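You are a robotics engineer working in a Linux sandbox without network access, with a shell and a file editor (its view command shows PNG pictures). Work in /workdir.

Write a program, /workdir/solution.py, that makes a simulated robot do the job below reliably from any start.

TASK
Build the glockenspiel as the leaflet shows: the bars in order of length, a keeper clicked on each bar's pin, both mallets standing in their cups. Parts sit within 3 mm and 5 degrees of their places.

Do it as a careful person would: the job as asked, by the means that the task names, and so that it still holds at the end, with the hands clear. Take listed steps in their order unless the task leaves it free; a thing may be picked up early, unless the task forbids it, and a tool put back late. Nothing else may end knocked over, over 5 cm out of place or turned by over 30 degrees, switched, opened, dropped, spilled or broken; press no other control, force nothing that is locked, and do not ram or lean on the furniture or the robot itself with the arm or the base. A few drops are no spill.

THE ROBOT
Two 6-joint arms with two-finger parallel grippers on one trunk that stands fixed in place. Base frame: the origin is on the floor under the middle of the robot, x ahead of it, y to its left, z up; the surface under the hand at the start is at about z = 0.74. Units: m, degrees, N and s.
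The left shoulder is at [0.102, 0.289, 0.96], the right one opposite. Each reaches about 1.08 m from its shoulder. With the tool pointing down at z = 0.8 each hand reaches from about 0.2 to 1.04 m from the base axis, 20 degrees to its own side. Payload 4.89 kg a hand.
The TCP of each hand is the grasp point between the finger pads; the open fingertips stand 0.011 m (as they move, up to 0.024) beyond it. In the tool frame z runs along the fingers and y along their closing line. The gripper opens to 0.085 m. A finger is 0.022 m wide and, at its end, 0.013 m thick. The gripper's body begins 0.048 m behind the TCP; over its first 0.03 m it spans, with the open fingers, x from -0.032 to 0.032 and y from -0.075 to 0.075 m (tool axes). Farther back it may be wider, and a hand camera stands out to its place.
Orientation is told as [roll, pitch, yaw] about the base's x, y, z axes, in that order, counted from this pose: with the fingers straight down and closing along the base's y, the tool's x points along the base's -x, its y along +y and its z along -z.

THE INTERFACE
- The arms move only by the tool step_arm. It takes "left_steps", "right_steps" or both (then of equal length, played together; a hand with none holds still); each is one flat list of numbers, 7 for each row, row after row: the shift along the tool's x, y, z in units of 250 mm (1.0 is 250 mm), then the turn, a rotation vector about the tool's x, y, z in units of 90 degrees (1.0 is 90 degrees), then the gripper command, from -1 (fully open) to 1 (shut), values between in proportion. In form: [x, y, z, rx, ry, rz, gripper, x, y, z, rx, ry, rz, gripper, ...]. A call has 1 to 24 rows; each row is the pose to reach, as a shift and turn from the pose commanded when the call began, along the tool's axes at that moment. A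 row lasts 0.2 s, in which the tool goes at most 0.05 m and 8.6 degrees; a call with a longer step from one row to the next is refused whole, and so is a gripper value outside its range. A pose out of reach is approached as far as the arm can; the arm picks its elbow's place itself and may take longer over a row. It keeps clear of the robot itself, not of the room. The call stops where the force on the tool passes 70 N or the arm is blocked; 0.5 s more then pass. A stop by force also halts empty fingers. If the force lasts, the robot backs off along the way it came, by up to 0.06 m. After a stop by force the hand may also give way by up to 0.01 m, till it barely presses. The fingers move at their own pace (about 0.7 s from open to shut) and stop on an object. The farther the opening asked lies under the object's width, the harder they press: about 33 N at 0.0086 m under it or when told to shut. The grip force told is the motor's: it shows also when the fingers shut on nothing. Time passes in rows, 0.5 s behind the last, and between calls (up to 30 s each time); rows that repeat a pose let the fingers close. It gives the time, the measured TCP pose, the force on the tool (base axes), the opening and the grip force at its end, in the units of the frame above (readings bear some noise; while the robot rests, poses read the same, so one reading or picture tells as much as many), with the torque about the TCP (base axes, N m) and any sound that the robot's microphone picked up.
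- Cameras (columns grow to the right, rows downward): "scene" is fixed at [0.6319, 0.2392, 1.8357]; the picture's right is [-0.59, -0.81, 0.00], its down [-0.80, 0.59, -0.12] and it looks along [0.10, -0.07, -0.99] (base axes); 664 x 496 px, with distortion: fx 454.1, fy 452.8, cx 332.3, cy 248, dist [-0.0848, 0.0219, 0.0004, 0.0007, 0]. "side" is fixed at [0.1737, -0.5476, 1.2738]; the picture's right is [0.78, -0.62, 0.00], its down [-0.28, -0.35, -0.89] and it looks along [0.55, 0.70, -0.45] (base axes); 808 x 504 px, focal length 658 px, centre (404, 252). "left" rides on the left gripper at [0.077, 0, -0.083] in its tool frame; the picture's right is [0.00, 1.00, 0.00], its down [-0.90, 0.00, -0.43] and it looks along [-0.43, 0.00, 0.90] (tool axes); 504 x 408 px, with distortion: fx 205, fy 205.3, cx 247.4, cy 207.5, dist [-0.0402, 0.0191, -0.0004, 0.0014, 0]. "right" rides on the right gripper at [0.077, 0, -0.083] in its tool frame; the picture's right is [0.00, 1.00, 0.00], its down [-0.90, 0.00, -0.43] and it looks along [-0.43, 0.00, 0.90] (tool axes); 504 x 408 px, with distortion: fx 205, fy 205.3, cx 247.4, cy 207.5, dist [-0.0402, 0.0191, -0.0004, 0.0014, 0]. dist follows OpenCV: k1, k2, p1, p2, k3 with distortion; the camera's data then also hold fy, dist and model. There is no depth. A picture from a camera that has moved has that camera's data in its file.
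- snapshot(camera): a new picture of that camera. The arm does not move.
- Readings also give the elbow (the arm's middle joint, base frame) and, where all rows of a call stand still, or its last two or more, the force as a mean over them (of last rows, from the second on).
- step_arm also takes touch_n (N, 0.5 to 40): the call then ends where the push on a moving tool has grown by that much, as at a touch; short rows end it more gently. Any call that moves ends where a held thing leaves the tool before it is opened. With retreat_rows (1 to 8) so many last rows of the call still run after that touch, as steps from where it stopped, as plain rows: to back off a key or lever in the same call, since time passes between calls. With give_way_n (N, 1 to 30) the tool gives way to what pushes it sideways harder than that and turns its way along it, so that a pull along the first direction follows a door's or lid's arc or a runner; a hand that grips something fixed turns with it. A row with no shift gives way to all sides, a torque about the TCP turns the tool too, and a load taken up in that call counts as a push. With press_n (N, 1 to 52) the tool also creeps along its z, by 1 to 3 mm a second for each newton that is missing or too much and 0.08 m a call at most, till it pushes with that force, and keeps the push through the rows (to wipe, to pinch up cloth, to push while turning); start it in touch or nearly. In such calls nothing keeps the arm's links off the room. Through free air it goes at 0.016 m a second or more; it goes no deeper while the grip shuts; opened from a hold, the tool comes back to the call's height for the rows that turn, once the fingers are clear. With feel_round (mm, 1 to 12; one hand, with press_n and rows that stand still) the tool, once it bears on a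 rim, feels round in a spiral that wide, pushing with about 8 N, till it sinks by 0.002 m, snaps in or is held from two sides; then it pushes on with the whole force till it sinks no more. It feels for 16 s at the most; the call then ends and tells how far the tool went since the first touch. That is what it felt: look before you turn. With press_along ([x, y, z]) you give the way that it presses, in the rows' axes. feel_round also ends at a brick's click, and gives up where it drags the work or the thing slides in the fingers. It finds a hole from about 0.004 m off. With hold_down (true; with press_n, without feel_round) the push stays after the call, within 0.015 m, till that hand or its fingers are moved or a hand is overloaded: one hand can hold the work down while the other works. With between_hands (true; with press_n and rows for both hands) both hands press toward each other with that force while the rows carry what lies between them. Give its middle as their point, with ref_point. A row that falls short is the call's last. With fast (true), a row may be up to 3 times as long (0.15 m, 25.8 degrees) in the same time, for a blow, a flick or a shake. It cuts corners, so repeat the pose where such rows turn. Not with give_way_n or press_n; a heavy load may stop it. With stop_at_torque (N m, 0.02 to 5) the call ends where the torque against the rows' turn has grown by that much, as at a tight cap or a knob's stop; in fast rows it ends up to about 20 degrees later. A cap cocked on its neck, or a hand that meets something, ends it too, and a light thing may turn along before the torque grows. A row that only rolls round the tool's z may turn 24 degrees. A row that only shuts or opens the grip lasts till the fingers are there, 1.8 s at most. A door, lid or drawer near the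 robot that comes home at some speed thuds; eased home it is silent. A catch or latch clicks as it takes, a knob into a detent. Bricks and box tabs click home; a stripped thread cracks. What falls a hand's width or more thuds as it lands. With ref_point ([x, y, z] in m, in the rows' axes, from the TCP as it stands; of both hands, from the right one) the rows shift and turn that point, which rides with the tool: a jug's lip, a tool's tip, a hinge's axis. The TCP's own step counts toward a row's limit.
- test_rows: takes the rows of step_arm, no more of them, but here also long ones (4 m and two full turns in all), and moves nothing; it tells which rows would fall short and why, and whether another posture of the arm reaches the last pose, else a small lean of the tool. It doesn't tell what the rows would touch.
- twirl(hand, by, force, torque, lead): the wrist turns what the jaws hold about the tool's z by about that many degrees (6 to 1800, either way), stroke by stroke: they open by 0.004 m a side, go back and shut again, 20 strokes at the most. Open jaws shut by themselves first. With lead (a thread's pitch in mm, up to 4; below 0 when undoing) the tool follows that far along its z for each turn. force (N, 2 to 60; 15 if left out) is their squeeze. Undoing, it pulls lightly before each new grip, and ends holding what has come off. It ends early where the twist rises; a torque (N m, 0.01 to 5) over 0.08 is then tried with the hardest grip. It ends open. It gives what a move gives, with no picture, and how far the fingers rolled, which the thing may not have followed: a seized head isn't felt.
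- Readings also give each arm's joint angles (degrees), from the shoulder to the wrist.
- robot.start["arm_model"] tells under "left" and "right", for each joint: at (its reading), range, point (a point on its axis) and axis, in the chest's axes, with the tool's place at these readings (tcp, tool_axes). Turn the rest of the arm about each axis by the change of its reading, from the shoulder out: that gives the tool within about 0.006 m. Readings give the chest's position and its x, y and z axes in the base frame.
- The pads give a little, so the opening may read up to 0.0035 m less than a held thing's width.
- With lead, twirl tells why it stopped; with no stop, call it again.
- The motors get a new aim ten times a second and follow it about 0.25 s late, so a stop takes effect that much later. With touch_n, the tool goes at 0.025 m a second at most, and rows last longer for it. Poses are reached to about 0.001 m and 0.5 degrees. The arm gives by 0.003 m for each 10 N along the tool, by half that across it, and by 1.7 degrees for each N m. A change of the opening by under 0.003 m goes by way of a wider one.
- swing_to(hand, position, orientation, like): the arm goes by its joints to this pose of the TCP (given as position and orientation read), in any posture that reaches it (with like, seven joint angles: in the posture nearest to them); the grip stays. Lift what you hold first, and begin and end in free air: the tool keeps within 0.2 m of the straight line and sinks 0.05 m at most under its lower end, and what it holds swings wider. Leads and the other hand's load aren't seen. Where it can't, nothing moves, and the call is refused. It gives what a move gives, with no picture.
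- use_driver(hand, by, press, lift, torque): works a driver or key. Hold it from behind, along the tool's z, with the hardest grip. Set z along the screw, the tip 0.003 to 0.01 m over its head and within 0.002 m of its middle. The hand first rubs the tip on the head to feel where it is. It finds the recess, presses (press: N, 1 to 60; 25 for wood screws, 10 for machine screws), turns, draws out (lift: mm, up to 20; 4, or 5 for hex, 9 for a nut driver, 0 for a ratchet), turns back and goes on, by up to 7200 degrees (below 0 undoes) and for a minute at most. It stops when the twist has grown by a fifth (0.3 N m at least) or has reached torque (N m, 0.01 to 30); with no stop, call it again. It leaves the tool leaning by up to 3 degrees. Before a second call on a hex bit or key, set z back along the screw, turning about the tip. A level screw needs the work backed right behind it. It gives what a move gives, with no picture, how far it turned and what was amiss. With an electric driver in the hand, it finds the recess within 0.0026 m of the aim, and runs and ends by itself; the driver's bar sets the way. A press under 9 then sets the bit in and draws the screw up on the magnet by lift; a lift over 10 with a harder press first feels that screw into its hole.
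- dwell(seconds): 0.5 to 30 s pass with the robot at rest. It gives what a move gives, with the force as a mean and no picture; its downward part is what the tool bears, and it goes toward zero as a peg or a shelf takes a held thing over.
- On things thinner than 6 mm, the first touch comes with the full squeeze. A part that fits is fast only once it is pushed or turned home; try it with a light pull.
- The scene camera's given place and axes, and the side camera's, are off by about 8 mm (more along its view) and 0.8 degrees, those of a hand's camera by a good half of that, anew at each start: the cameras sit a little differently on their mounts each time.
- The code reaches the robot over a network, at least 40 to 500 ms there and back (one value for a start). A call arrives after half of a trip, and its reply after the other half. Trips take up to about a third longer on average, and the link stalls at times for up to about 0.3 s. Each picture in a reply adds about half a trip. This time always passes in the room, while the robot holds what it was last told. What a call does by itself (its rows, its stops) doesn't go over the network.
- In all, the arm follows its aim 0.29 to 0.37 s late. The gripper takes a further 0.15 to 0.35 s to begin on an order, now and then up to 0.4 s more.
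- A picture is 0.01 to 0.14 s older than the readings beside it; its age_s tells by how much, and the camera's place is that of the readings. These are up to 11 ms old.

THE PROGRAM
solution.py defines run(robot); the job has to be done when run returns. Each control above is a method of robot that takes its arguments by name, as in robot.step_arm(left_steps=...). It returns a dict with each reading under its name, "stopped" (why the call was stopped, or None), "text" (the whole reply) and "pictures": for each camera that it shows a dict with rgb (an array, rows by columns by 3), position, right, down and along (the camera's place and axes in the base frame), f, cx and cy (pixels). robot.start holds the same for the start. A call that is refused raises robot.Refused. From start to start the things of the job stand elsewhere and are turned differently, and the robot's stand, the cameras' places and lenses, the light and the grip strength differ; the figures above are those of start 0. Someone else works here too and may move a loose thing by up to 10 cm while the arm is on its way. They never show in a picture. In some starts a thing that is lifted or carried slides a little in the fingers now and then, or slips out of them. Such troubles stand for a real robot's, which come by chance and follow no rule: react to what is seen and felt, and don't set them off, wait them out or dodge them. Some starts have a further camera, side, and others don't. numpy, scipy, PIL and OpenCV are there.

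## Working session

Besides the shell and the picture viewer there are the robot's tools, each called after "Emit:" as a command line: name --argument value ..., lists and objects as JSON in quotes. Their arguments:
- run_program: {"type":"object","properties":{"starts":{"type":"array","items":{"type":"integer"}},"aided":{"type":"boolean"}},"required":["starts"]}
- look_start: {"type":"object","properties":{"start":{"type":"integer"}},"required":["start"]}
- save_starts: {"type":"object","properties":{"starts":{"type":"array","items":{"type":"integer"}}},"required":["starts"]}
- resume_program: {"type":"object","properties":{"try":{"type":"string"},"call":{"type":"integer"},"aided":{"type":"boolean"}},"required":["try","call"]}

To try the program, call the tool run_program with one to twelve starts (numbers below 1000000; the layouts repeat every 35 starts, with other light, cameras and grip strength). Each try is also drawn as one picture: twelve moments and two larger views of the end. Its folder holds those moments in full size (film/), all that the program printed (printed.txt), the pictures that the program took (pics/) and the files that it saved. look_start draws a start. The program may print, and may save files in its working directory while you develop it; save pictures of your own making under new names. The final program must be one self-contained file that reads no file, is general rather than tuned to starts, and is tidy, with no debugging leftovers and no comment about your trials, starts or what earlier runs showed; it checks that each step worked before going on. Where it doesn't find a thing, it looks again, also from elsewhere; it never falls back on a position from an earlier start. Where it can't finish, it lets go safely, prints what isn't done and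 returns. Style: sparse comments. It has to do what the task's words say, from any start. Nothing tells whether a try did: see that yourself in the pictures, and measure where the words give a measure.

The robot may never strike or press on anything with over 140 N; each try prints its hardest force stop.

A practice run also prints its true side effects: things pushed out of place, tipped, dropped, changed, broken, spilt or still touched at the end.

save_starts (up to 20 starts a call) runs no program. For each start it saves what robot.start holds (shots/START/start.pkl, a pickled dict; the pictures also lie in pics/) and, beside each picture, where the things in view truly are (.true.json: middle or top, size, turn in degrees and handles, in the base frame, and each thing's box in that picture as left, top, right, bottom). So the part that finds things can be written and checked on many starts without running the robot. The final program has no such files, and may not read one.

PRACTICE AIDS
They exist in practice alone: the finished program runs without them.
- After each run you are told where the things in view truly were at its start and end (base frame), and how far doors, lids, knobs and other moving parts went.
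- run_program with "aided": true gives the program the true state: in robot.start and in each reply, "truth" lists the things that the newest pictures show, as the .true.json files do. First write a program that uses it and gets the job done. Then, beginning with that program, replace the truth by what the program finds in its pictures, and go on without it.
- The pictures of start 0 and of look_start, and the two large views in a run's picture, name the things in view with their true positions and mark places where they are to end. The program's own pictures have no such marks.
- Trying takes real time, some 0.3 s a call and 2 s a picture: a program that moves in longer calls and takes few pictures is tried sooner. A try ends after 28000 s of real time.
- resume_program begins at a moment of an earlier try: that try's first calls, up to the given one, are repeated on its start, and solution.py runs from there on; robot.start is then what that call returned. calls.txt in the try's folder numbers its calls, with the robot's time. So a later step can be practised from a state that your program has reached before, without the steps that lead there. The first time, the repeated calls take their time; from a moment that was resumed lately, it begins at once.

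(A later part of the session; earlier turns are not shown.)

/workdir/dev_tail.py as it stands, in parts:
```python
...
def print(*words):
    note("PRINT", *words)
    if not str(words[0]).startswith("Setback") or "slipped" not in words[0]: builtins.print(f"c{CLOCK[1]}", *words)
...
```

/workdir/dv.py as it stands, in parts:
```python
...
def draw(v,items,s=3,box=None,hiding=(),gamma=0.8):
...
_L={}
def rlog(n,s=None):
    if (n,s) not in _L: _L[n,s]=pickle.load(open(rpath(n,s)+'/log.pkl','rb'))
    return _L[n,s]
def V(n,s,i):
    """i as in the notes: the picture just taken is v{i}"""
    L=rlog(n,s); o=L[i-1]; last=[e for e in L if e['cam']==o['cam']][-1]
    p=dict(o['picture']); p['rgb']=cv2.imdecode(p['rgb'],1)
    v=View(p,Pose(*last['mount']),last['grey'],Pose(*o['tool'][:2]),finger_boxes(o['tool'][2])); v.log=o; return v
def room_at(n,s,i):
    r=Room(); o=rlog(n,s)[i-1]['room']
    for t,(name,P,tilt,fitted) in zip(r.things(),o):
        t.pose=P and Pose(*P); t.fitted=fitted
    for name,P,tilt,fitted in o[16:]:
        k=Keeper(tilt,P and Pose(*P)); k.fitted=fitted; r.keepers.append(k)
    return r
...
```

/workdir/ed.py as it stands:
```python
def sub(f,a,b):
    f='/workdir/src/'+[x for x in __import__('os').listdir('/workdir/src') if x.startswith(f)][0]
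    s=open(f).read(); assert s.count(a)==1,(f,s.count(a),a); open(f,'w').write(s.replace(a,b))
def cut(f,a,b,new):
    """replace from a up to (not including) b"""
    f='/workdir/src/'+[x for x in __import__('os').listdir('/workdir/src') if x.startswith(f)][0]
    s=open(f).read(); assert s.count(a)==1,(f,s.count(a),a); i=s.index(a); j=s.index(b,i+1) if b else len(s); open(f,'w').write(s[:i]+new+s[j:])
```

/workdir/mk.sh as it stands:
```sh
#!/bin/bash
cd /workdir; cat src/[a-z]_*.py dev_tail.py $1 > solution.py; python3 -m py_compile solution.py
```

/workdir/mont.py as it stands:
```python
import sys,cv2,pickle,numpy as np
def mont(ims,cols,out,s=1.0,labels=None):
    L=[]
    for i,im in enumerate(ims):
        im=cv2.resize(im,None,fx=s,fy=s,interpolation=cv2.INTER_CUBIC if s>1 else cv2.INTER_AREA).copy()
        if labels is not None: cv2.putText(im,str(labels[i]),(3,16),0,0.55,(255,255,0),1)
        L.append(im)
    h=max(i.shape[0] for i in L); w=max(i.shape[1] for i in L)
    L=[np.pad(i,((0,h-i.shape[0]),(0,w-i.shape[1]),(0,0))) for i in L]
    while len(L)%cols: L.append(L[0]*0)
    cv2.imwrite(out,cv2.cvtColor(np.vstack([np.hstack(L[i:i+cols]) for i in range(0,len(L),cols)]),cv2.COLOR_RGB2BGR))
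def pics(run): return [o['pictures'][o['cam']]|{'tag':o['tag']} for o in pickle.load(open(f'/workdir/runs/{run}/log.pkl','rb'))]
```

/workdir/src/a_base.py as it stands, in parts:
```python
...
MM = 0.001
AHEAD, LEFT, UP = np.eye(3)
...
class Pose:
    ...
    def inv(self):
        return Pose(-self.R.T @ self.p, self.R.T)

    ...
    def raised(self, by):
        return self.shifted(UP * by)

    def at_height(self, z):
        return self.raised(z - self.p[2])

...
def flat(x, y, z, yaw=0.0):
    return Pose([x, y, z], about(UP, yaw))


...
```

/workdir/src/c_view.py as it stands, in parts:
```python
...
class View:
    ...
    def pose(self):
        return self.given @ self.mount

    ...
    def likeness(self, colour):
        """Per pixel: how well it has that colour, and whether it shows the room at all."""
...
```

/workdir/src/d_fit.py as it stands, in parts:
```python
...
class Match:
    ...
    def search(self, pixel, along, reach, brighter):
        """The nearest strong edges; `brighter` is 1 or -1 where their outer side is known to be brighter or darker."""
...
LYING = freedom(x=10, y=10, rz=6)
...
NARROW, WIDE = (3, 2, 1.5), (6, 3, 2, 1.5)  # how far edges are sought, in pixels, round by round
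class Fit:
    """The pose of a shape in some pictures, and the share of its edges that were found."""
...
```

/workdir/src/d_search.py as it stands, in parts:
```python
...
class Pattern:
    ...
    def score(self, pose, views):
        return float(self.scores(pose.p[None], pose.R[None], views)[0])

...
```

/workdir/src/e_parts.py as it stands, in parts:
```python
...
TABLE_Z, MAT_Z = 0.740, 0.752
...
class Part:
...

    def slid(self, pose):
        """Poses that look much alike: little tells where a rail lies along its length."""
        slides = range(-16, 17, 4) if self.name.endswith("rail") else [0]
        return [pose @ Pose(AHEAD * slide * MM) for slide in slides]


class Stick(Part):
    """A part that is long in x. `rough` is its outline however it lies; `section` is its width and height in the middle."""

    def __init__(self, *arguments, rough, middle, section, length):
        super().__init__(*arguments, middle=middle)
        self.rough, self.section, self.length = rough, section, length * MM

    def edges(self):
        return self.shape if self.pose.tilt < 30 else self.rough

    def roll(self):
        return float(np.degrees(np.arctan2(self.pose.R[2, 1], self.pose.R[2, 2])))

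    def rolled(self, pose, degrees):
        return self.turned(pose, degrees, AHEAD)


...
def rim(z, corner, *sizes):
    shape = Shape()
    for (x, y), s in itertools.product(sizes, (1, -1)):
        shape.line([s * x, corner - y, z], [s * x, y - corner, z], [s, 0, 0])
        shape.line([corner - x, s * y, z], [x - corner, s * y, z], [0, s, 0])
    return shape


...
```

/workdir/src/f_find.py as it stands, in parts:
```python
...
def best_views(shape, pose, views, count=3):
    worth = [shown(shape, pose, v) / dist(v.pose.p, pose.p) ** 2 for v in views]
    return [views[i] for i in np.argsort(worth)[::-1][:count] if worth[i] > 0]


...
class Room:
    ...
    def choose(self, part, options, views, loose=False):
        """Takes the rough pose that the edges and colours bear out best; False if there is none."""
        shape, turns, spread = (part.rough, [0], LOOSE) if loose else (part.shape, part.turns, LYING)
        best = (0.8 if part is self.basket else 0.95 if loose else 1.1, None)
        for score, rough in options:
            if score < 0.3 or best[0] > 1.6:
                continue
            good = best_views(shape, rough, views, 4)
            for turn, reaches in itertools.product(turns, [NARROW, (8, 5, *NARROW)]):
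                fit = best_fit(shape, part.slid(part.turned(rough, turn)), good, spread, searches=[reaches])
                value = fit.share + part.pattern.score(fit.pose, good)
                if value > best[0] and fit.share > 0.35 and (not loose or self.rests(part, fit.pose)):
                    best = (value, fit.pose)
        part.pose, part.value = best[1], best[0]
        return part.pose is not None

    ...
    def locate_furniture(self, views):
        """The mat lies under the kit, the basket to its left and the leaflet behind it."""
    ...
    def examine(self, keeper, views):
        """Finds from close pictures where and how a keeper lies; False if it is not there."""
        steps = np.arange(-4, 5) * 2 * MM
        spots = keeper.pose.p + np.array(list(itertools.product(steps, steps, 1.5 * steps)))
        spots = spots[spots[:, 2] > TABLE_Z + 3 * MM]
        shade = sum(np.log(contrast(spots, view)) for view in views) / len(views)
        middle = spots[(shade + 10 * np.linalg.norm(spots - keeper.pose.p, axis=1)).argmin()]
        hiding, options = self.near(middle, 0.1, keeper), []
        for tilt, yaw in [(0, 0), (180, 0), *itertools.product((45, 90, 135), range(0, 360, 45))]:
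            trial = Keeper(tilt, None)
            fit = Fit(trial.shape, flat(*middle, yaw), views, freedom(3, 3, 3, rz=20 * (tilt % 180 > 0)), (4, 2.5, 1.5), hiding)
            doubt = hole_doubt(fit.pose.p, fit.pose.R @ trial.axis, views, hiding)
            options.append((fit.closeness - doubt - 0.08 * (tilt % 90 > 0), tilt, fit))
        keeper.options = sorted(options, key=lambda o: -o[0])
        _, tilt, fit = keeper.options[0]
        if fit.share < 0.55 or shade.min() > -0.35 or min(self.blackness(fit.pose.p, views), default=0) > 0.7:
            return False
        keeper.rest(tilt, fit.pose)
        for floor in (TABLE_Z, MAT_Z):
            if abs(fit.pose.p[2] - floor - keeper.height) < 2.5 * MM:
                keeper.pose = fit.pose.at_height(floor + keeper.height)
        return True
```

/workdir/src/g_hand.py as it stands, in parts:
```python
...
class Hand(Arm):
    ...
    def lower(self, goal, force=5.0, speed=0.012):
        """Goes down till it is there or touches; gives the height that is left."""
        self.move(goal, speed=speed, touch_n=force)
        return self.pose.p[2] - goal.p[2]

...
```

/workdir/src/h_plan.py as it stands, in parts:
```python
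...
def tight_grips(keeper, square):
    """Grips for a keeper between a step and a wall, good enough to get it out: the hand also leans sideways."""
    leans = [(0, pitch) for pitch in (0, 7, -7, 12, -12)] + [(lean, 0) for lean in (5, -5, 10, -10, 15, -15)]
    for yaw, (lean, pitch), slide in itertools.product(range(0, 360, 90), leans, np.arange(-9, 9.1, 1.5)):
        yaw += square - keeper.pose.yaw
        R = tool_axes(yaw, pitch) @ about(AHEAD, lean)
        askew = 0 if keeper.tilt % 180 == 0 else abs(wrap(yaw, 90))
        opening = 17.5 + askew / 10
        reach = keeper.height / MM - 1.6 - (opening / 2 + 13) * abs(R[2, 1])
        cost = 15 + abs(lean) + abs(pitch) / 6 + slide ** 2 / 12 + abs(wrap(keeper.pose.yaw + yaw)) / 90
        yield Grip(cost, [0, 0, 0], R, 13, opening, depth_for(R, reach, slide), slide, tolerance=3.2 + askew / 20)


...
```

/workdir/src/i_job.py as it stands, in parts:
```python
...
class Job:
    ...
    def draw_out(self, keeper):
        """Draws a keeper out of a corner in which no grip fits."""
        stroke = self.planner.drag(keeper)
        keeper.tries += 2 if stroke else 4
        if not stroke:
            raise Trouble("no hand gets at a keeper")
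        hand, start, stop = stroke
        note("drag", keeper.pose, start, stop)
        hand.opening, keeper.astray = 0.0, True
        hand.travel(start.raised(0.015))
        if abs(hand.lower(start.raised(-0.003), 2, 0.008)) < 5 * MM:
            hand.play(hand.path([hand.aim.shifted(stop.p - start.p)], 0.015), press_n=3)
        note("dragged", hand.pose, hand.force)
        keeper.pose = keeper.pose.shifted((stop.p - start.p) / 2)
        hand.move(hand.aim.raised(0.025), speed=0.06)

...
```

Emit:
run_program --starts '[11,13,14,15,18]' --aided true

```text
start 11: the program ran to its end; ended at 137 s after 58 calls; force stops 0; side effects: none; picture: runs/028_start11/film.png
truly, at the start (base frame, m): glockenspiel frame middle [0.655, 0.271, 0.772], turned -90.0 degrees; red felt rail middle [0.78, 0.275, 0.767], turned -90.0 degrees; green felt rail middle [0.833, 0.275, 0.762], turned -90.0 degrees; red note bar middle [0.66, -0.079, 0.764], turned -90.0 degrees; orange note bar middle [0.66, 0.035, 0.764], turned -90.0 degrees; yellow note bar middle [0.66, -0.136, 0.764], turned -90.0 degrees; green note bar middle [0.66, -0.022, 0.764], turned -90.0 degrees; teal note bar middle [0.838, -0.022, 0.764], turned -90.0 degrees; blue note bar middle [0.838, -0.136, 0.764], turned -90.0 degrees; purple note bar middle [0.838, 0.035, 0.764], turned -90.0 degrees; white note bar middle [0.838, -0.079, 0.764], turned -90.0 degrees; mallet middle [0.741, -0.197, 0.767], turned -90.0 degrees; mallet middle [0.741, -0.247, 0.767], turned -90.0 degrees; bar keeper middle [0.985, 0.367, 0.746], turned -34.0 degrees; bar keeper middle [0.903, 0.152, 0.758], turned 168.0 degrees; bar keeper middle [0.932, -0.02, 0.746], turned 65.0 degrees
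truly, at the end (base frame, m): glockenspiel frame middle [0.655, 0.271, 0.772], turned -90.0 degrees; red felt rail middle [0.78, 0.275, 0.767], turned -90.0 degrees; green felt rail middle [0.833, 0.275, 0.762], turned -90.0 degrees; red note bar middle [0.66, -0.079, 0.764], turned -90.0 degrees; orange note bar middle [0.66, 0.035, 0.764], turned -90.0 degrees; yellow note bar middle [0.66, -0.136, 0.764], turned -90.0 degrees; green note bar middle [0.66, -0.022, 0.764], turned -90.0 degrees; teal note bar middle [0.838, -0.022, 0.764], turned -90.0 degrees; blue note bar middle [0.838, -0.136, 0.764], turned -90.0 degrees; purple note bar middle [0.838, 0.035, 0.764], turned -90.0 degrees; white note bar middle [0.838, -0.079, 0.764], turned -90.0 degrees; mallet middle [0.741, -0.197, 0.767], turned -90.0 degrees; mallet middle [0.741, -0.247, 0.767], turned -90.0 degrees; bar keeper middle [0.985, 0.367, 0.746], turned -34.0 degrees; bar keeper middle [0.903, 0.152, 0.758], turned 168.0 degrees; bar keeper middle [0.932, -0.02, 0.746], turned 65.0 degrees
before <[819.9 483.6 746. ] [0. 0. 0.]> 180
after <[888.9  98.8 758.5] [-98.4   0.    0. ]> 90
before <[931.3 -18.8 746. ] [0. 0. 0.]> 0
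c57 no hand gets at a keeper
c58 The glockenspiel is built.

start 13: the program ran to its end; ended at 201 s after 91 calls; force stops 0; side effects: none; picture: runs/028_start13/film.png
truly, at the start (base frame, m): glockenspiel frame middle [0.655, 0.271, 0.772], turned -90.0 degrees; red felt rail middle [0.78, 0.275, 0.767], turned -90.0 degrees; green felt rail middle [0.833, 0.275, 0.762], turned -90.0 degrees; red note bar middle [0.66, -0.079, 0.764], turned -90.0 degrees; orange note bar middle [0.66, 0.035, 0.764], turned -90.0 degrees; yellow note bar middle [0.66, -0.136, 0.764], turned -90.0 degrees; green note bar middle [0.66, -0.022, 0.764], turned -90.0 degrees; teal note bar middle [0.838, -0.022, 0.764], turned -90.0 degrees; blue note bar middle [0.838, -0.136, 0.764], turned -90.0 degrees; purple note bar middle [0.838, 0.035, 0.764], turned -90.0 degrees; white note bar middle [0.838, -0.079, 0.764], turned -90.0 degrees; mallet middle [0.741, -0.197, 0.767], turned -90.0 degrees; mallet middle [0.741, -0.247, 0.767], turned -90.0 degrees; bar keeper middle [0.891, 0.354, 0.758], turned 88.0 degrees; bar keeper middle [1.002, 0.336, 0.746], turned -173.0 degrees; bar keeper middle [0.952, 0.413, 0.746], turned -169.0 degrees
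truly, at the end (base frame, m): glockenspiel frame middle [0.655, 0.271, 0.772], turned -90.0 degrees; red felt rail middle [0.78, 0.275, 0.767], turned -90.0 degrees; green felt rail middle [0.833, 0.275, 0.762], turned -90.0 degrees; red note bar middle [0.66, -0.079, 0.764], turned -90.0 degrees; orange note bar middle [0.66, 0.035, 0.764], turned -90.0 degrees; yellow note bar middle [0.66, -0.136, 0.764], turned -90.0 degrees; green note bar middle [0.66, -0.022, 0.764], turned -90.0 degrees; teal note bar middle [0.838, -0.022, 0.764], turned -90.0 degrees; blue note bar middle [0.838, -0.136, 0.764], turned -90.0 degrees; purple note bar middle [0.838, 0.035, 0.764], turned -90.0 degrees; white note bar middle [0.838, -0.079, 0.764], turned -90.0 degrees; mallet middle [0.741, -0.197, 0.767], turned -90.0 degrees; mallet middle [0.741, -0.247, 0.767], turned -90.0 degrees; bar keeper middle [0.891, 0.354, 0.758], turned 88.0 degrees; bar keeper middle [1.002, 0.336, 0.746], turned -173.0 degrees; bar keeper middle [0.884, 0.214, 0.758], turned -169.0 degrees
before <[950.4 450.8 746. ] [0. 0. 0.]> 0
after <[883.5 156.2 758. ] [0. 0. 0.]> 0
before <[951.3 414.3 746. ] [0. 0. 0.]> 0
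after <[883.5 215.4 758. ] [0. 0. 0.]> 0
before <[923.3 441.3 746.5] [17.4  0.   0. ]> 90
after <[881.1 275.6 758.5] [-1.  0.  0.]> 90
c91 The glockenspiel is built.

start 14: the program ran to its end; ended at 223 s after 84 calls; force stops 0; side effects: none; picture: runs/028_start14/film.png
truly, at the start (base frame, m): glockenspiel frame middle [0.655, 0.271, 0.772], turned -90.0 degrees; red felt rail middle [0.78, 0.275, 0.767], turned -90.0 degrees; green felt rail middle [0.833, 0.275, 0.762], turned -90.0 degrees; red note bar middle [0.66, -0.079, 0.764], turned -90.0 degrees; orange note bar middle [0.66, 0.035, 0.764], turned -90.0 degrees; yellow note bar middle [0.66, -0.136, 0.764], turned -90.0 degrees; green note bar middle [0.66, -0.022, 0.764], turned -90.0 degrees; teal note bar middle [0.838, -0.022, 0.764], turned -90.0 degrees; blue note bar middle [0.838, -0.136, 0.764], turned -90.0 degrees; purple note bar middle [0.838, 0.035, 0.764], turned -90.0 degrees; white note bar middle [0.838, -0.079, 0.764], turned -90.0 degrees; mallet middle [0.741, -0.197, 0.767], turned -90.0 degrees; mallet middle [0.741, -0.247, 0.767], turned -90.0 degrees; bar keeper middle [0.751, 0.217, 0.758], turned 139.0 degrees; bar keeper middle [0.935, 0.19, 0.746], turned -105.0 degrees; bar keeper middle [0.899, 0.28, 0.758], turned -5.0 degrees
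truly, at the end (base frame, m): glockenspiel frame middle [0.655, 0.271, 0.772], turned -90.0 degrees; red felt rail middle [0.78, 0.275, 0.767], turned -90.0 degrees; green felt rail middle [0.833, 0.275, 0.762], turned -90.0 degrees; red note bar middle [0.66, -0.079, 0.764], turned -90.0 degrees; orange note bar middle [0.66, 0.035, 0.764], turned -90.0 degrees; yellow note bar middle [0.66, -0.136, 0.764], turned -90.0 degrees; green note bar middle [0.66, -0.022, 0.764], turned -90.0 degrees; teal note bar middle [0.838, -0.022, 0.764], turned -90.0 degrees; blue note bar middle [0.838, -0.136, 0.764], turned -90.0 degrees; purple note bar middle [0.838, 0.035, 0.764], turned -90.0 degrees; white note bar middle [0.838, -0.079, 0.764], turned -90.0 degrees; mallet middle [0.741, -0.197, 0.767], turned -90.0 degrees; mallet middle [0.741, -0.247, 0.767], turned -90.0 degrees; bar keeper middle [0.751, 0.217, 0.758], turned 139.0 degrees; bar keeper middle [0.956, 0.211, 0.746], turned -105.0 degrees; bar keeper middle [0.899, 0.28, 0.758], turned -5.0 degrees
before <[963.7 440.6 746. ] [0. 0. 0.]> 0
after <[882.9 154.2 758. ] [0. 0. 0.]> 0
before <[927.1 461.3 746. ] [0. 0. 0.]> 0
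after <[881.9  89.8 758. ] [0. 0. 0.]> 0
before <[933.5 189.6 746. ] [0. 0. 0.]> 0
after <[954.8 210.4 746. ] [0. 0. 0.]> 0
c84 The glockenspiel is built.

start 15: the program ran to its end; ended at 202 s after 87 calls; force stops 0; side effects: none; picture: runs/028_start15/film.png
truly, at the start (base frame, m): glockenspiel frame middle [0.655, 0.321, 0.772], turned -90.0 degrees; red felt rail middle [0.78, 0.325, 0.767], turned -90.0 degrees; green felt rail middle [0.833, 0.325, 0.762], turned -90.0 degrees; red note bar middle [0.66, -0.029, 0.764], turned -90.0 degrees; orange note bar middle [0.66, 0.085, 0.764], turned -90.0 degrees; yellow note bar middle [0.66, -0.086, 0.764], turned -90.0 degrees; green note bar middle [0.66, 0.028, 0.764], turned -90.0 degrees; teal note bar middle [0.838, 0.028, 0.764], turned -90.0 degrees; blue note bar middle [0.838, -0.086, 0.764], turned -90.0 degrees; purple note bar middle [0.838, 0.085, 0.764], turned -90.0 degrees; white note bar middle [0.838, -0.029, 0.764], turned -90.0 degrees; mallet middle [0.741, -0.147, 0.767], turned -90.0 degrees; mallet middle [0.741, -0.197, 0.767], turned -90.0 degrees; bar keeper middle [0.926, 0.503, 0.746], turned -138.0 degrees; bar keeper middle [0.966, 0.486, 0.746], turned 11.0 degrees; bar keeper middle [0.941, 0.208, 0.746], turned -153.0 degrees
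truly, at the end (base frame, m): glockenspiel frame middle [0.655, 0.321, 0.772], turned -90.0 degrees; red felt rail middle [0.78, 0.325, 0.767], turned -90.0 degrees; green felt rail middle [0.833, 0.325, 0.762], turned -90.0 degrees; red note bar middle [0.66, -0.029, 0.764], turned -90.0 degrees; orange note bar middle [0.66, 0.085, 0.764], turned -90.0 degrees; yellow note bar middle [0.66, -0.086, 0.764], turned -90.0 degrees; green note bar middle [0.66, 0.028, 0.764], turned -90.0 degrees; teal note bar middle [0.838, 0.028, 0.764], turned -90.0 degrees; blue note bar middle [0.838, -0.086, 0.764], turned -90.0 degrees; purple note bar middle [0.838, 0.085, 0.764], turned -90.0 degrees; white note bar middle [0.838, -0.029, 0.764], turned -90.0 degrees; mallet middle [0.741, -0.147, 0.767], turned -90.0 degrees; mallet middle [0.741, -0.197, 0.767], turned -90.0 degrees; bar keeper middle [0.884, 0.234, 0.758], turned -142.0 degrees; bar keeper middle [0.884, 0.174, 0.758], turned 72.0 degrees; bar keeper middle [0.941, 0.208, 0.746], turned -153.0 degrees
before <[966.2 484.8 746. ] [0. 0. 0.]> 0
after <[884.  173.2 758. ] [0. 0. 0.]> 0
before <[926.6 501.4 746. ] [0. 0. 0.]> 0
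after <[884.7 233.2 758. ] [0. 0. 0.]> 0
before <[926.6 388.6 746. ] [0. 0. 0.]> 0
after <[946.8 388.5 746. ] [0. 0. 0.]> 0
c87 The glockenspiel is built.

start 18: the program ran to its end; ended at 168 s after 62 calls; force stops 0; side effects: none; picture: runs/028_start18/film.png
truly, at the start (base frame, m): glockenspiel frame middle [0.642, 0.248, 0.772], turned -90.0 degrees; red felt rail middle [0.78, 0.225, 0.767], turned -90.0 degrees; green felt rail middle [0.833, 0.225, 0.762], turned -90.0 degrees; red note bar middle [0.66, -0.129, 0.764], turned -90.0 degrees; orange note bar middle [0.66, -0.015, 0.764], turned -90.0 degrees; yellow note bar middle [0.66, -0.186, 0.764], turned -90.0 degrees; green note bar middle [0.66, -0.072, 0.764], turned -90.0 degrees; teal note bar middle [0.838, -0.072, 0.764], turned -90.0 degrees; blue note bar middle [0.838, -0.186, 0.764], turned -90.0 degrees; purple note bar middle [0.838, -0.015, 0.764], turned -90.0 degrees; white note bar middle [0.838, -0.129, 0.764], turned -90.0 degrees; mallet middle [0.741, -0.247, 0.767], turned -90.0 degrees; mallet middle [0.741, -0.297, 0.767], turned -90.0 degrees; bar keeper middle [0.959, 0.355, 0.746], turned -89.0 degrees; bar keeper middle [0.929, 0.347, 0.746], turned -90.0 degrees; bar keeper middle [0.731, 0.132, 0.758], turned 170.0 degrees
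truly, at the end (base frame, m): glockenspiel frame middle [0.642, 0.248, 0.772], turned -90.0 degrees; red felt rail middle [0.78, 0.225, 0.767], turned -90.0 degrees; green felt rail middle [0.833, 0.225, 0.762], turned -90.0 degrees; red note bar middle [0.66, -0.129, 0.764], turned -90.0 degrees; orange note bar middle [0.66, -0.015, 0.764], turned -90.0 degrees; yellow note bar middle [0.66, -0.186, 0.764], turned -90.0 degrees; green note bar middle [0.66, -0.072, 0.764], turned -90.0 degrees; teal note bar middle [0.838, -0.072, 0.764], turned -90.0 degrees; blue note bar middle [0.838, -0.186, 0.764], turned -90.0 degrees; purple note bar middle [0.838, -0.015, 0.764], turned -90.0 degrees; white note bar middle [0.838, -0.129, 0.764], turned -90.0 degrees; mallet middle [0.741, -0.247, 0.767], turned -90.0 degrees; mallet middle [0.741, -0.297, 0.767], turned -90.0 degrees; bar keeper middle [0.959, 0.355, 0.746], turned -89.0 degrees; bar keeper middle [0.929, 0.347, 0.746], turned -90.0 degrees; bar keeper middle [0.731, 0.132, 0.758], turned 170.0 degrees
before <[925.3 416.6 746. ] [0. 0. 0.]> 0
c47 the fingers missed the keeper
before <[923.9 423.5 746. ] [0. 0. 0.]> 0
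after <[943.8 402.1 746. ] [0. 0. 0.]> 0
c62 The glockenspiel is built.
```

```bash
cd /workdir && for s in 18 14 15 13; do echo == $s; grep -v "keeper True\|calibr" runs/028_start$s/notes.txt | cut -c1-190; done
```

```text
== 18
c35 t81 v16 survey [] 8
c40 t105 v18 stage left 39.24 <[928.2 409.9 771. ] [-0.1  0.  15. ]v> <[887.7 135.  785.8] [-0.1  0.   0. ]v>
c42 t113 v19 pre keeper 0.6857 <[-0.2 -0.1  0. ] [0. 0. 0.]>
c45 STOP stopped in row 1 (left hand): the held thing left the tool; the commanded pose is now the 
c47 t123 v19 PRINT the fingers missed the keeper
c52 t135 v21 drag <[923.9 423.5 746. ] [0. 0. 0.]> <[929.9 423.5 776.3] [89.9  0.   0. ]v> <[951.1 402.2 776.3] [89.9  0.   0. ]v>
c56 t151 v21 dragged <[950.9 403.  775.3] [89.7  0.1  0.2]v> [-0.1  1.5  3.2]
c62 t168 v23 PRINT The glockenspiel is built.
== 14
c35 t82 v16 survey [[basket 1.37]] 8
c39 t104 v18 stage left 8.723 <[963.7 440.6 766.8] [-60.   0.   0.]v> <[883.2 154.2 779.3] [-0.  0.  0.]v>
c41 t111 v19 pre keeper 0.9143 <[ 0.1 -0.2  0. ] [0. 0. 0.]>
c44 t116 v19 took 0.0128 <[ 0.3 -0.  -1.2] [-0.  -0.1  0. ]>
c47 t124 v19 set down [0.01 0.08 0.69] [-0.6 -1.7  1.4]
c57 t147 v23 stage left 33.34 <[927.  457.2 769.6] [-0.  0. 10.]v> <[883.1  94.2 783.5] [-0.  0.  0.]v>
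c59 t156 v24 pre keeper 0.9143 <[0.3 0.1 0. ] [0. 0. 0.]>
c62 t162 v24 took 0.0131 <[ 0.1  0.  -0.5] [-0.   0.1 -0. ]>
c65 t170 v24 set down [-0.85 -0.12 -0.11] [-0.1 -0.3  0. ]
c75 t192 v28 drag <[933.5 189.6 746. ] [0. 0. 0.]> <[927.5 195.6 776.3] [-0.  0.  0.]v> <[948.7 216.8 776.3] [-0.  0.  0.]v>
c78 t206 v28 dragged <[949.1 216.8 775.1] [-0.2  0.  -0.4]v> [ 1.1 -0.6  2.4]
c84 t223 v30 PRINT The glockenspiel is built.
== 15
c36 t74 v16 survey [[basket 0.94]] 8
c40 t95 v18 stage left 9.846 <[966.2 484.8 766.8] [-60.1   0.    0. ]v> <[884.6 173.3 779.3] [-0.1  0.   0. ]v>
c42 t98 v19 pre keeper 0.9143 <[ 0.3 -0.3  0. ] [0. 0. 0.]>
c45 t103 v19 took 0.0127 <[0.1 0.  0.4] [-0.   0.1 -0. ]>
c48 t110 v19 set down [-0.38 -0.25 -0.57] [-0.1 -0.4  0.4]
c59 t133 v23 stage left 28.43 <[928.1 499.5 768. ] [-0.1  0.   5. ]v> <[886.2 233.3 781.1] [-0.1  0.   0. ]v>
c61 t142 v24 pre keeper 0.7714 <[0.2 0.  0. ] [0. 0. 0.]>
c64 t146 v24 took 0.0129 <[ 0.7  0.  -0.3] [ 0.   0.1 -0. ]>
c67 t153 v24 set down [-0.45  0.06 -0.4 ] [-0.5  0.2 -0.3]
c77 t173 v28 drag <[926.6 388.6 746. ] [0. 0. 0.]> <[929.6 388.6 776.3] [-0.1  0.   0. ]v> <[959.6 388.5 776.3] [-0.1  0.   0. ]v>
c80 t185 v28 dragged <[959.  388.4 775.5] [-0.1  0.  -0.1]v> [-1.  -0.3  3.3]
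c87 t202 v30 PRINT The glockenspiel is built.
== 13
c35 t71 v16 survey [[basket 1.31]] 9
c39 t91 v18 stage left 12.74 <[952.3 457.6 766.8] [75.  0.  0.]v> <[890.5 155.7 779.3] [0. 0. 0.]v>
c41 t96 v19 pre keeper 0.9143 <[-0.3  0.5  0. ] [0. 0. 0.]>
c44 t100 v19 took 0.0126 <[-0.3  0.   0.6] [ 0.   0.1 -0. ]>
c47 t107 v19 set down [ 0.22  0.55 -0.39] [ 0.5 -0.1 -0.3]
c57 t128 v23 stage left 7.403 <[951.3 414.3 766.8] [0. 0. 0.]v> <[883.5 215.7 779.3] [0. 0. 0.]v>
c59 t133 v24 pre keeper 0.9143 <[ 0.7 -0.1  0. ] [0. 0. 0.]>
c62 t137 v24 took 0.0128 <[ 0.7  0.  -0.4] [0. 0. 0.]>
c65 t143 v24 set down [ 0.22 -0.25  0.41] [-0.4  0.2  0.4]
c76 t166 v28 stage left 62.52 <[927.8 439.4 768.1] [0. 0. 5.]v> <[888.  275.7 780.7] [0. 0. 0.]v>
c78 t173 v29 pre keeper 0.6958 <[ 0.4 -0.1  0. ] [0. 0. 0.]>
c81 t178 v29 took 0.0127 <[-0.2  0.  -0.7] [ 0. -0.  0.]>
c84 t184 v29 set down [ 0.62 -0.05 -0.15] [-0.1 -0.1  0.6]
c91 t200 v31 PRINT The glockenspiel is built.
```

```bash
cd /workdir && python3 - <<'EOF'
from ed import *
sub('h_plan','(5, -5, 10, -10, 15, -15)','(5, -5, 10, -10)')
sub('i_job','''        if abs(hand.lower(start.raised(-0.003), 2, 0.008)) < 5 * MM:''','''        if 1 * MM < hand.lower(start.raised(-0.004), 2, 0.008) < 7 * MM:''')
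EOF
grep "keeper True" runs/02[1278]_start*/notes.txt | sed 's/runs.//; s/.notes.txt//' | python3 -c "
import sys,re
R=[]
for l in sys.stdin:
    m=re.search(r'\[\[([\d.-]+) (\d+)',l); R.append((float(m.group(1)),float(l.split()[-1]),l[:110].strip()))
R.sort(); print(len(R))
for r in R[:14]: print(r)
"
cat > t15.py <<'EOF'
from dv import *
from dv import _L
import multiprocessing as mp
def job(a):
    n,s=a; L=rlog(n,s); r=room_at(n,s,20); old=r.basket.pose; r.basket.pose=r.leaflet.pose=None
    idx=[i for i in range(18) if L[i]['cam']=='right'][:4]+[i for i in range(18) if L[i]['cam']=='left'][:4]
    vs=[V(n,s,i+1) for i in idx]; r.locate_furniture(vs); _L.clear()
    return n,s,round(r.basket.value,2),r.basket.pose and (r.mat.pose.inv()@r.basket.pose),round(r.leaflet.value,2),round(r.mat.value,2)
A=[(int(d[5:8]),int(d.split('start')[1])) for d in sorted(glob.glob('runs/02[127]_start*'))]
with mp.Pool(2) as P:
    for o in P.imap(job,A): print(*o)
EOF
python3 t15.py
```

```text
327
(0.4, 0.5035, '021_start8:c318 t630 v86 keeper True <[771.9 352.6 760.9] [0. 0. 0.]> [[0.4 0 0] [0.39 90 4] [0.35 90 92] [0.3')
(0.41, 0.5084, '021_start8:c266 t520 v71 keeper True <[833.1 473.2 749.4] [-127.6    0.     0. ]> [[0.41 90 -128] [0.4 90 0] [')
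(0.41, 0.5089, '021_start8:c466 t965 v146 keeper True <[761.5 224.1 781.4] [-175.3    0.     0. ]> [[0.41 90 -175] [0.36 90 94')
(0.41, 0.5501, '027_start13:c960 t1991 v360 keeper True <[720.7 407.6 766.6] [-87.7   0.    0. ]> [[0.41 90 -88] [0.38 90 91]')
(0.42, 0.5014, '021_start8:c815 t1727 v306 keeper True <[ 852.5 -193.7  758.5] [-179.5    0.     0. ]> [[0.42 90 -180] [0.39 9')
(0.43, 0.506, '021_start8:c715 t1512 v260 keeper True <[762.7 225.2 779.8] [177.1   0.    0. ]> [[0.43 90 177] [0.36 90 94] [')
(0.44, 0.5266, '021_start8:c805 t1697 v302 keeper True <[762.2 225.2 780.3] [177.6   0.    0. ]> [[0.44 90 178] [0.42 90 93] [')
(0.45, 0.5742, '027_start15:c476 t953 v148 keeper True <[ 802.  -146.6  749.1] [0. 0. 0.]> [[0.45 180 0] [0.39 0 0] [0.28 135')
(0.46, 0.5714, '027_start11:c377 t669 v110 keeper True <[713.4 413.3 770.6] [-89.4   0.    0. ]> [[0.46 90 -89] [0.36 90 44] [')
(0.48, 0.5376, '021_start8:c824 t1752 v310 keeper True <[758.1 221.4 786.6] [-178.    0.    0.]> [[0.48 90 -178] [0.44 90 3] [')
(0.48, 0.6455, '021_start8:c968 t2052 v376 keeper True <[762.4 194.4 779.2] [179.1   0.    0. ]> [[0.48 90 179] [0.36 180 0] [')
(0.49, 0.5, '021_start8:c458 t946 v142 keeper True <[756.5 189.9 778.5] [-89.2   0.    0. ]> [[0.49 90 -89] [0.45 90 90] [0')
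(0.49, 0.603, '021_start8:c363 t748 v98 keeper True <[835.1 475.  746.5] [-128.2    0.     0. ]> [[0.49 90 -128] [0.47 0 0] [')
(0.5, 0.6189, '027_start15:c727 t1487 v260 keeper True <[719.3 467.1 749.1] [-178.2    0.     0. ]> [[0.5 90 -178] [0.49 90 1')
21 27 1.25 <[ 46.  549.6 -12. ] [0.1 0.  0. ]> 1.46 1.71
21 32 1.47 <[ 49.8 550.3 -12. ] [-0.  0.  0.]> 1.49 1.65
21 34 1.08 <[ 50.3 527.8 -12. ] [0. 0. 0.]> 1.43 1.72multiprocessing.pool.RemoteTraceback: 
"""
Traceback (most recent call last):
  File "/workdir/t15.py", line 5, in job
    n,s=a; L=rlog(n,s); r=room_at(n,s,20); old=r.basket.pose; r.basket.pose=r.leaflet.pose=None
             ~~~~^^^^^
  File "/workdir/dv.py", line 37, in rlog
    if (n,s) not in _L: _L[n,s]=pickle.load(open(rpath(n,s)+'/log.pkl','rb'))
                                            ~~~~^^^^^^^^^^^^^^^^^^^^^^^^^^^^
FileNotFoundError: [Errno 2] No such file or directory: '/workdir/runs/021_start8/log.pkl'
"""

The above exception was the direct cause of the following exception:

Traceback (most recent call last):
  File "/workdir/t15.py", line 11, in <module>
    for o in P.imap(job,A): print(*o)
             ~~~~~~^^^^^^^
FileNotFoundError: [Errno 2] No such file or directory: '/workdir/runs/021_start8/log.pkl'
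```

```bash
cd /workdir && sed -i "s#sorted(glob.glob('runs/02\[127\]_start\*'))\]#sorted(glob.glob('runs/02[278]_start*')) if __import__('os').path.exists(d+'/log.pkl')]#" t15.py && python3 t15.py; grep "keeper True" runs/02[278]_start*/notes.txt | sed 's/runs.//; s/.notes.txt//' | python3 -c "
import sys,re
R=[]
for l in sys.stdin:
    m=re.search(r'\[\[([\d.-]+) (\d+)',l); R.append((float(m.group(1)),float(l.split()[-1]),l[:90].strip()))
R.sort(); print(len(R))
for r in R[:16]: print(r)
"
```

```text
22 0 1.26 <[ 45.5 549.8 -12. ] [0.1 0.  0. ]> 1.46 1.69
22 1 1.46 <[ 47.5 550.2 -12. ] [0. 0. 0.]> 1.66 1.62
22 2 1.47 <[ 45.5 550.1 -12. ] [0.1 0.  0. ]> 1.45 1.69
22 3 0.89 <[ 61.3 541.1 -12. ] [-1.  0.  0.]> 1.46 1.68
22 4 1.51 <[ 50.3 550.1 -12. ] [-0.  0.  0.]> 1.42 1.66
22 6 1.46 <[ 49.9 549.6 -12. ] [0. 0. 0.]> 1.58 1.69
22 7 1.15 <[ 58.  549.7 -12. ] [0.1 0.  0. ]> 1.6 1.69
22 8 1.43 <[ 50.4 549.9 -12. ] [0.1 0.  0. ]> 1.61 1.68
22 9 1.34 <[ 49.8 550.7 -12. ] [-0.2  0.   0. ]> 1.45 1.71
27 10 1.46 <[ 45.5 550.2 -12. ] [0. 0. 0.]> 1.41 1.68
27 11 1.25 <[ 46.2 549.7 -12. ] [0.1 0.  0. ]> 1.55 1.69
27 12 1.15 <[ 49.8 549.8 -12. ] [0. 0. 0.]> 1.58 1.7
27 13 1.36 <[ 46.5 549.9 -12. ] [-0.  0.  0.]> 1.58 1.7
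27 14 1.31 <[ 46.8 549.3 -12. ] [-0.1  0.   0. ]> 1.46 1.69
27 15 1.0 <[ 47.1 543.5 -12. ] [-0.1  0.   0. ]> 1.46 1.66
27 18 1.44 <[ 47.8 550.  -12. ] [0. 0. 0.]> 1.45 1.59
27 19 1.33 <[ 47.1 550.1 -12. ] [0. 0. 0.]> 1.58 1.72
27 4 1.44 <[ 47.5 549.9 -12. ] [-0.  0.  0.]> 1.42 1.63
27 5 1.5 <[ 46.5 550.2 -12. ] [0. 0. 0.]> 1.47 1.67
28 11 1.22 <[ 46.1 549.  -12. ] [0. 0. 0.]> 1.35 1.21
28 13 0.8 None 1.46 1.23
28 14 1.37 <[ 48.1 558.8 -12. ] [-0.2  0.   0. ]> 1.37 1.29
28 15 0.93 <[ 48.6 551.8 -12. ] [-0.7  0.   0. ]> 1.34 1.4
28 18 1.43 <[ 47.5 550.3 -12. ] [0.1 0.  0. ]> 1.41 1.39
276
(0.41, 0.5501, '027_start13:c960 t1991 v360 keeper True <[720.7 407.6 766.6] [-87.7   0.    0. ]> [[0.41 9')
(0.45, 0.5742, '027_start15:c476 t953 v148 keeper True <[ 802.  -146.6  749.1] [0. 0. 0.]> [[0.45 180 0] [')
(0.46, 0.5714, '027_start11:c377 t669 v110 keeper True <[713.4 413.3 770.6] [-89.4   0.    0. ]> [[0.46 90')
(0.5, 0.6189, '027_start15:c727 t1487 v260 keeper True <[719.3 467.1 749.1] [-178.2    0.     0. ]> [[0.5')
(0.51, 0.5668, '027_start15:c701 t1437 v248 keeper True <[ 801.9 -146.6  749. ] [0. 0. 0.]> [[0.51 180 0]')
(0.56, 0.791, '022_start5:c568 t1083 v175 keeper True <[852.2 402.7 758. ] [0. 0. 0.]> [[0.56 0 0] [0.43')
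(0.56, 0.8657, '027_start4:c210 t350 v57 keeper True <[929.2 171.  746.5] [1.5 0.  0. ]> [[0.56 90 2] [0.5')
(0.57, 0.6866, '022_start4:c311 t584 v101 keeper True <[928.3 171.  746.5] [-179.3    0.     0. ]> [[0.57')
(0.58, 0.7138, '022_start0:c326 t779 v94 keeper True <[826.5 477.7 746. ] [0. 0. 0.]> [[0.58 0 0] [0.47 90')
(0.58, 0.8358, '022_start0:c309 t739 v90 keeper True <[952.5 413.  746. ] [0. 0. 0.]> [[0.58 0 0] [0.45 90')
(0.58, 0.8507, '022_start5:c462 t864 v133 keeper True <[852.4 402.6 758. ] [0. 0. 0.]> [[0.58 0 0] [0.42 9')
(0.58, 0.8644, '027_start10:c212 t381 v58 keeper True <[783.8 -20.4 758. ] [0. 0. 0.]> [[0.58 0 0] [0.46 9')
(0.58, 0.8657, '022_start0:c344 t826 v98 keeper True <[1004.7  427.1  746. ] [0. 0. 0.]> [[0.58 0 0] [0.49')
(0.58, 0.9138, '027_start10:c267 t485 v70 keeper True <[877.6 -17.4 758. ] [0. 0. 0.]> [[0.58 0 0] [0.47 9')
(0.58, 0.9552, '027_start10:c250 t451 v66 keeper True <[942.8  59.1 746. ] [0. 0. 0.]> [[0.58 0 0] [0.55 9')
(0.59, 0.7313, '027_start4:c327 t583 v84 keeper True <[964.7 359.6 746. ] [0. 0. 0.]> [[0.59 0 0] [0.51 90')
```

```bash
cd /workdir && python3 - <<'EOF'
from ed import *
cut('e_parts','    def slid(self, pose):','class Stick','''    def slid(self, pose):
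        """Poses that look much alike: little tells where a rail lies along its length, or which edge is the basket's rim."""
        way = AHEAD if self.name.endswith("rail") else 1.5 * LEFT if self.name == "basket" else None
        return [pose] if way is None else [pose @ Pose(way * slide * MM) for slide in range(-16, 17, 4)]


''')
sub('f_find','''if fit.share < 0.55 or shade.min()''','''if fit.share + fit.closeness < 1.13 or shade.min()''')
EOF
sed -i "s#runs/02\[278\]_start#runs/02[127]_start#" t15.py; time python3 t15.py
```

```text
21 27 1.25 <[ 46.  549.4 -12. ] [0.1 0.  0. ]> 1.46 1.71
21 32 1.47 <[ 49.8 550.3 -12. ] [-0.  0.  0.]> 1.49 1.65
21 34 1.02 <[ 50.3 549.7 -12. ] [-0.  0.  0.]> 1.43 1.72
22 0 1.26 <[ 45.5 549.8 -12. ] [0.1 0.  0. ]> 1.46 1.69
22 1 1.46 <[ 47.5 550.2 -12. ] [0. 0. 0.]> 1.66 1.62
22 2 1.47 <[ 45.5 550.1 -12. ] [0.1 0.  0. ]> 1.45 1.69
22 3 0.94 <[ 60.1 547.9 -12. ] [-0.3  0.   0. ]> 1.46 1.68
22 4 1.51 <[ 50.3 550.1 -12. ] [-0.  0.  0.]> 1.42 1.66
22 6 1.46 <[ 49.9 549.6 -12. ] [0. 0. 0.]> 1.58 1.69
22 7 1.15 <[ 50.1 549.7 -12. ] [0.1 0.  0. ]> 1.6 1.69
22 8 1.43 <[ 50.4 549.9 -12. ] [0.1 0.  0. ]> 1.61 1.68
22 9 1.34 <[ 49.7 550.7 -12. ] [-0.1  0.   0. ]> 1.45 1.71
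27 10 1.46 <[ 45.5 550.2 -12. ] [0. 0. 0.]> 1.41 1.68
27 11 1.25 <[ 46.2 549.7 -12. ] [0.1 0.  0. ]> 1.55 1.69
27 12 1.16 <[ 49.8 549.8 -12. ] [0. 0. 0.]> 1.58 1.7
27 13 1.36 <[ 46.5 549.9 -12. ] [-0.  0.  0.]> 1.58 1.7
27 14 1.31 <[ 46.8 549.3 -12. ] [-0.1  0.   0. ]> 1.46 1.69
27 15 1.0 <[ 47.2 549.8 -12. ] [0.1 0.  0. ]> 1.46 1.66
27 18 1.42 <[ 49.4 550.  -12. ] [-0.  0.  0.]> 1.45 1.59
27 19 1.33 <[ 47.1 550.1 -12. ] [0. 0. 0.]> 1.58 1.72
27 4 1.44 <[ 47.5 549.9 -12. ] [-0.  0.  0.]> 1.42 1.63
27 5 1.5 <[ 46.5 550.2 -12. ] [0. 0. 0.]> 1.47 1.67
real	0m55.716s
user	1m46.270s
sys	0m1.707s
```

```bash
cd /workdir && cat > t13.py <<'EOF'
from dv import *
ims=[]
for n,s in ((22,3),(27,15),(21,34)):
    L=rlog(n,s); r=room_at(n,s,20); B=(r.mat.pose@flat(0.048,0.55,0)).at_height(TABLE_Z)
    idx=[i for i in range(18) if L[i]['cam']=='left'][:4]
    vs=[V(n,s,i+1) for i in idx]; vs=best_views(r.basket.shape,B,vs,4)
    f=Fit(r.basket.shape,B,vs,LYING,NARROW); print(s,f.share,r.basket.pattern.score(f.pose,vs))
    for v in vs[:2]: ims+=[draw(v,[(r.basket.shape,f.pose)],1),np.uint8(255*v.likeness('pale')[...,[0,0,0]])]
mont(ims,4,'my/a.png',0.8)
EOF
python3 t13.py
```

```text
3 0.42625515740791553 0.11209884647689039
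15 0.692282966114148 0.2982807082620293
34 0.772980332024678 0.24084954976424727
```

View /workdir/my/a.png

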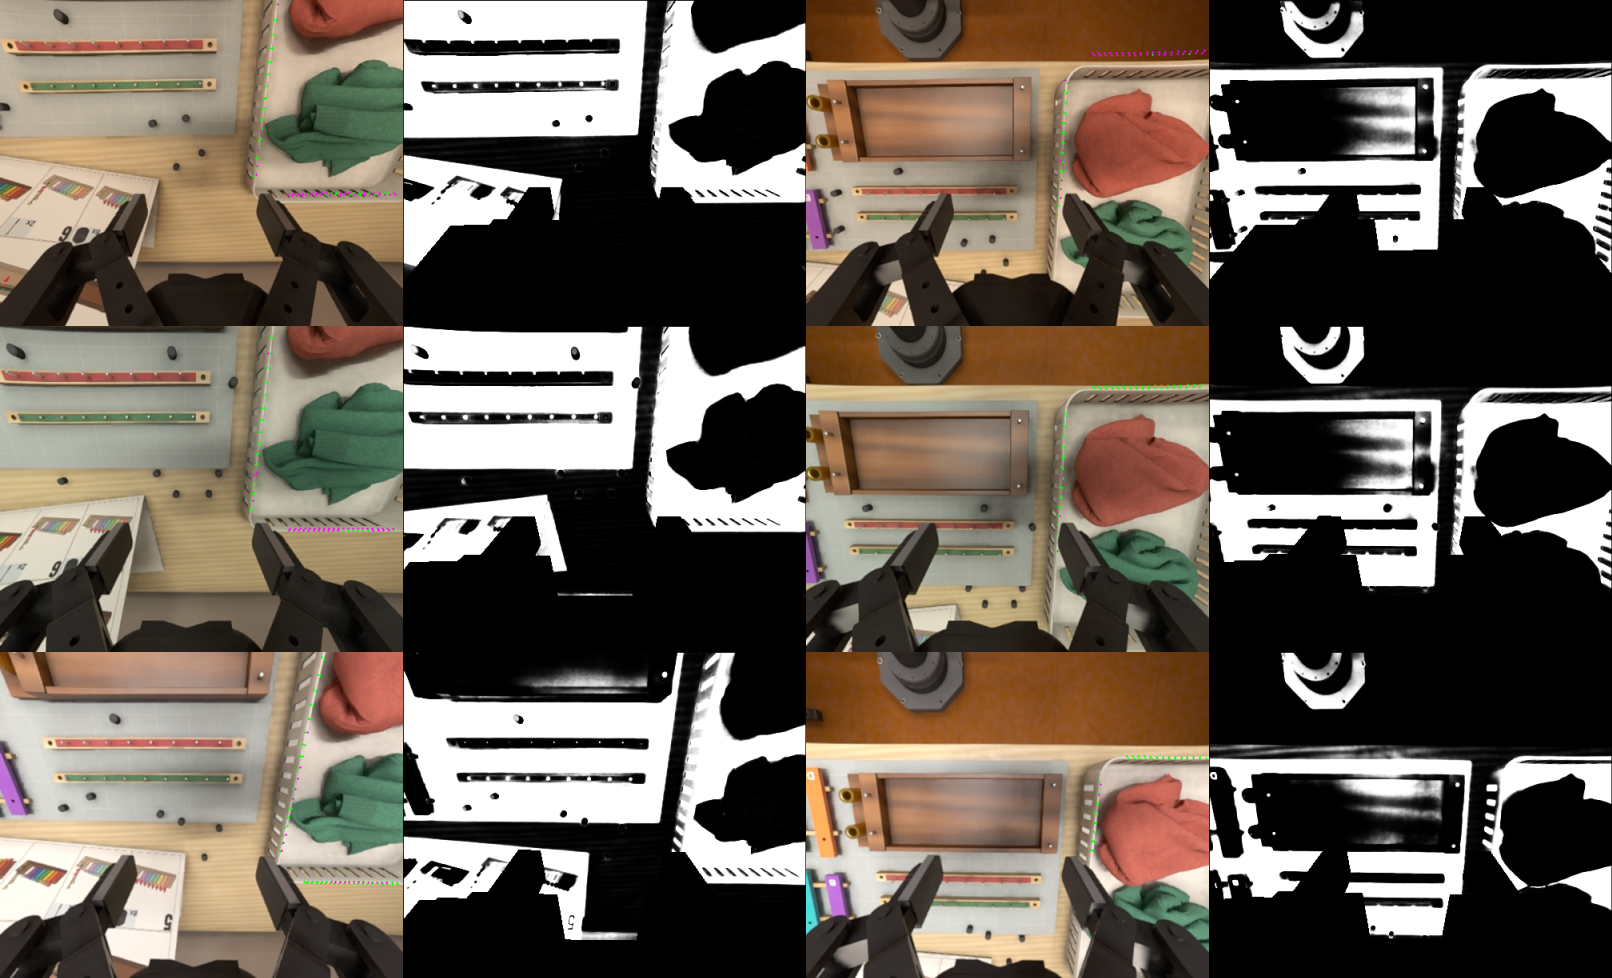

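```bash
cd /workdir && python3 - <<'EOF'
from ed import *
sub('f_find','0.8 if part is self.basket','0.7 if part is self.basket')
EOF
./mk.sh; rm -f runs/027_start{11,13,15,18}/log.pkl.bak
```

```text
(no output)
```

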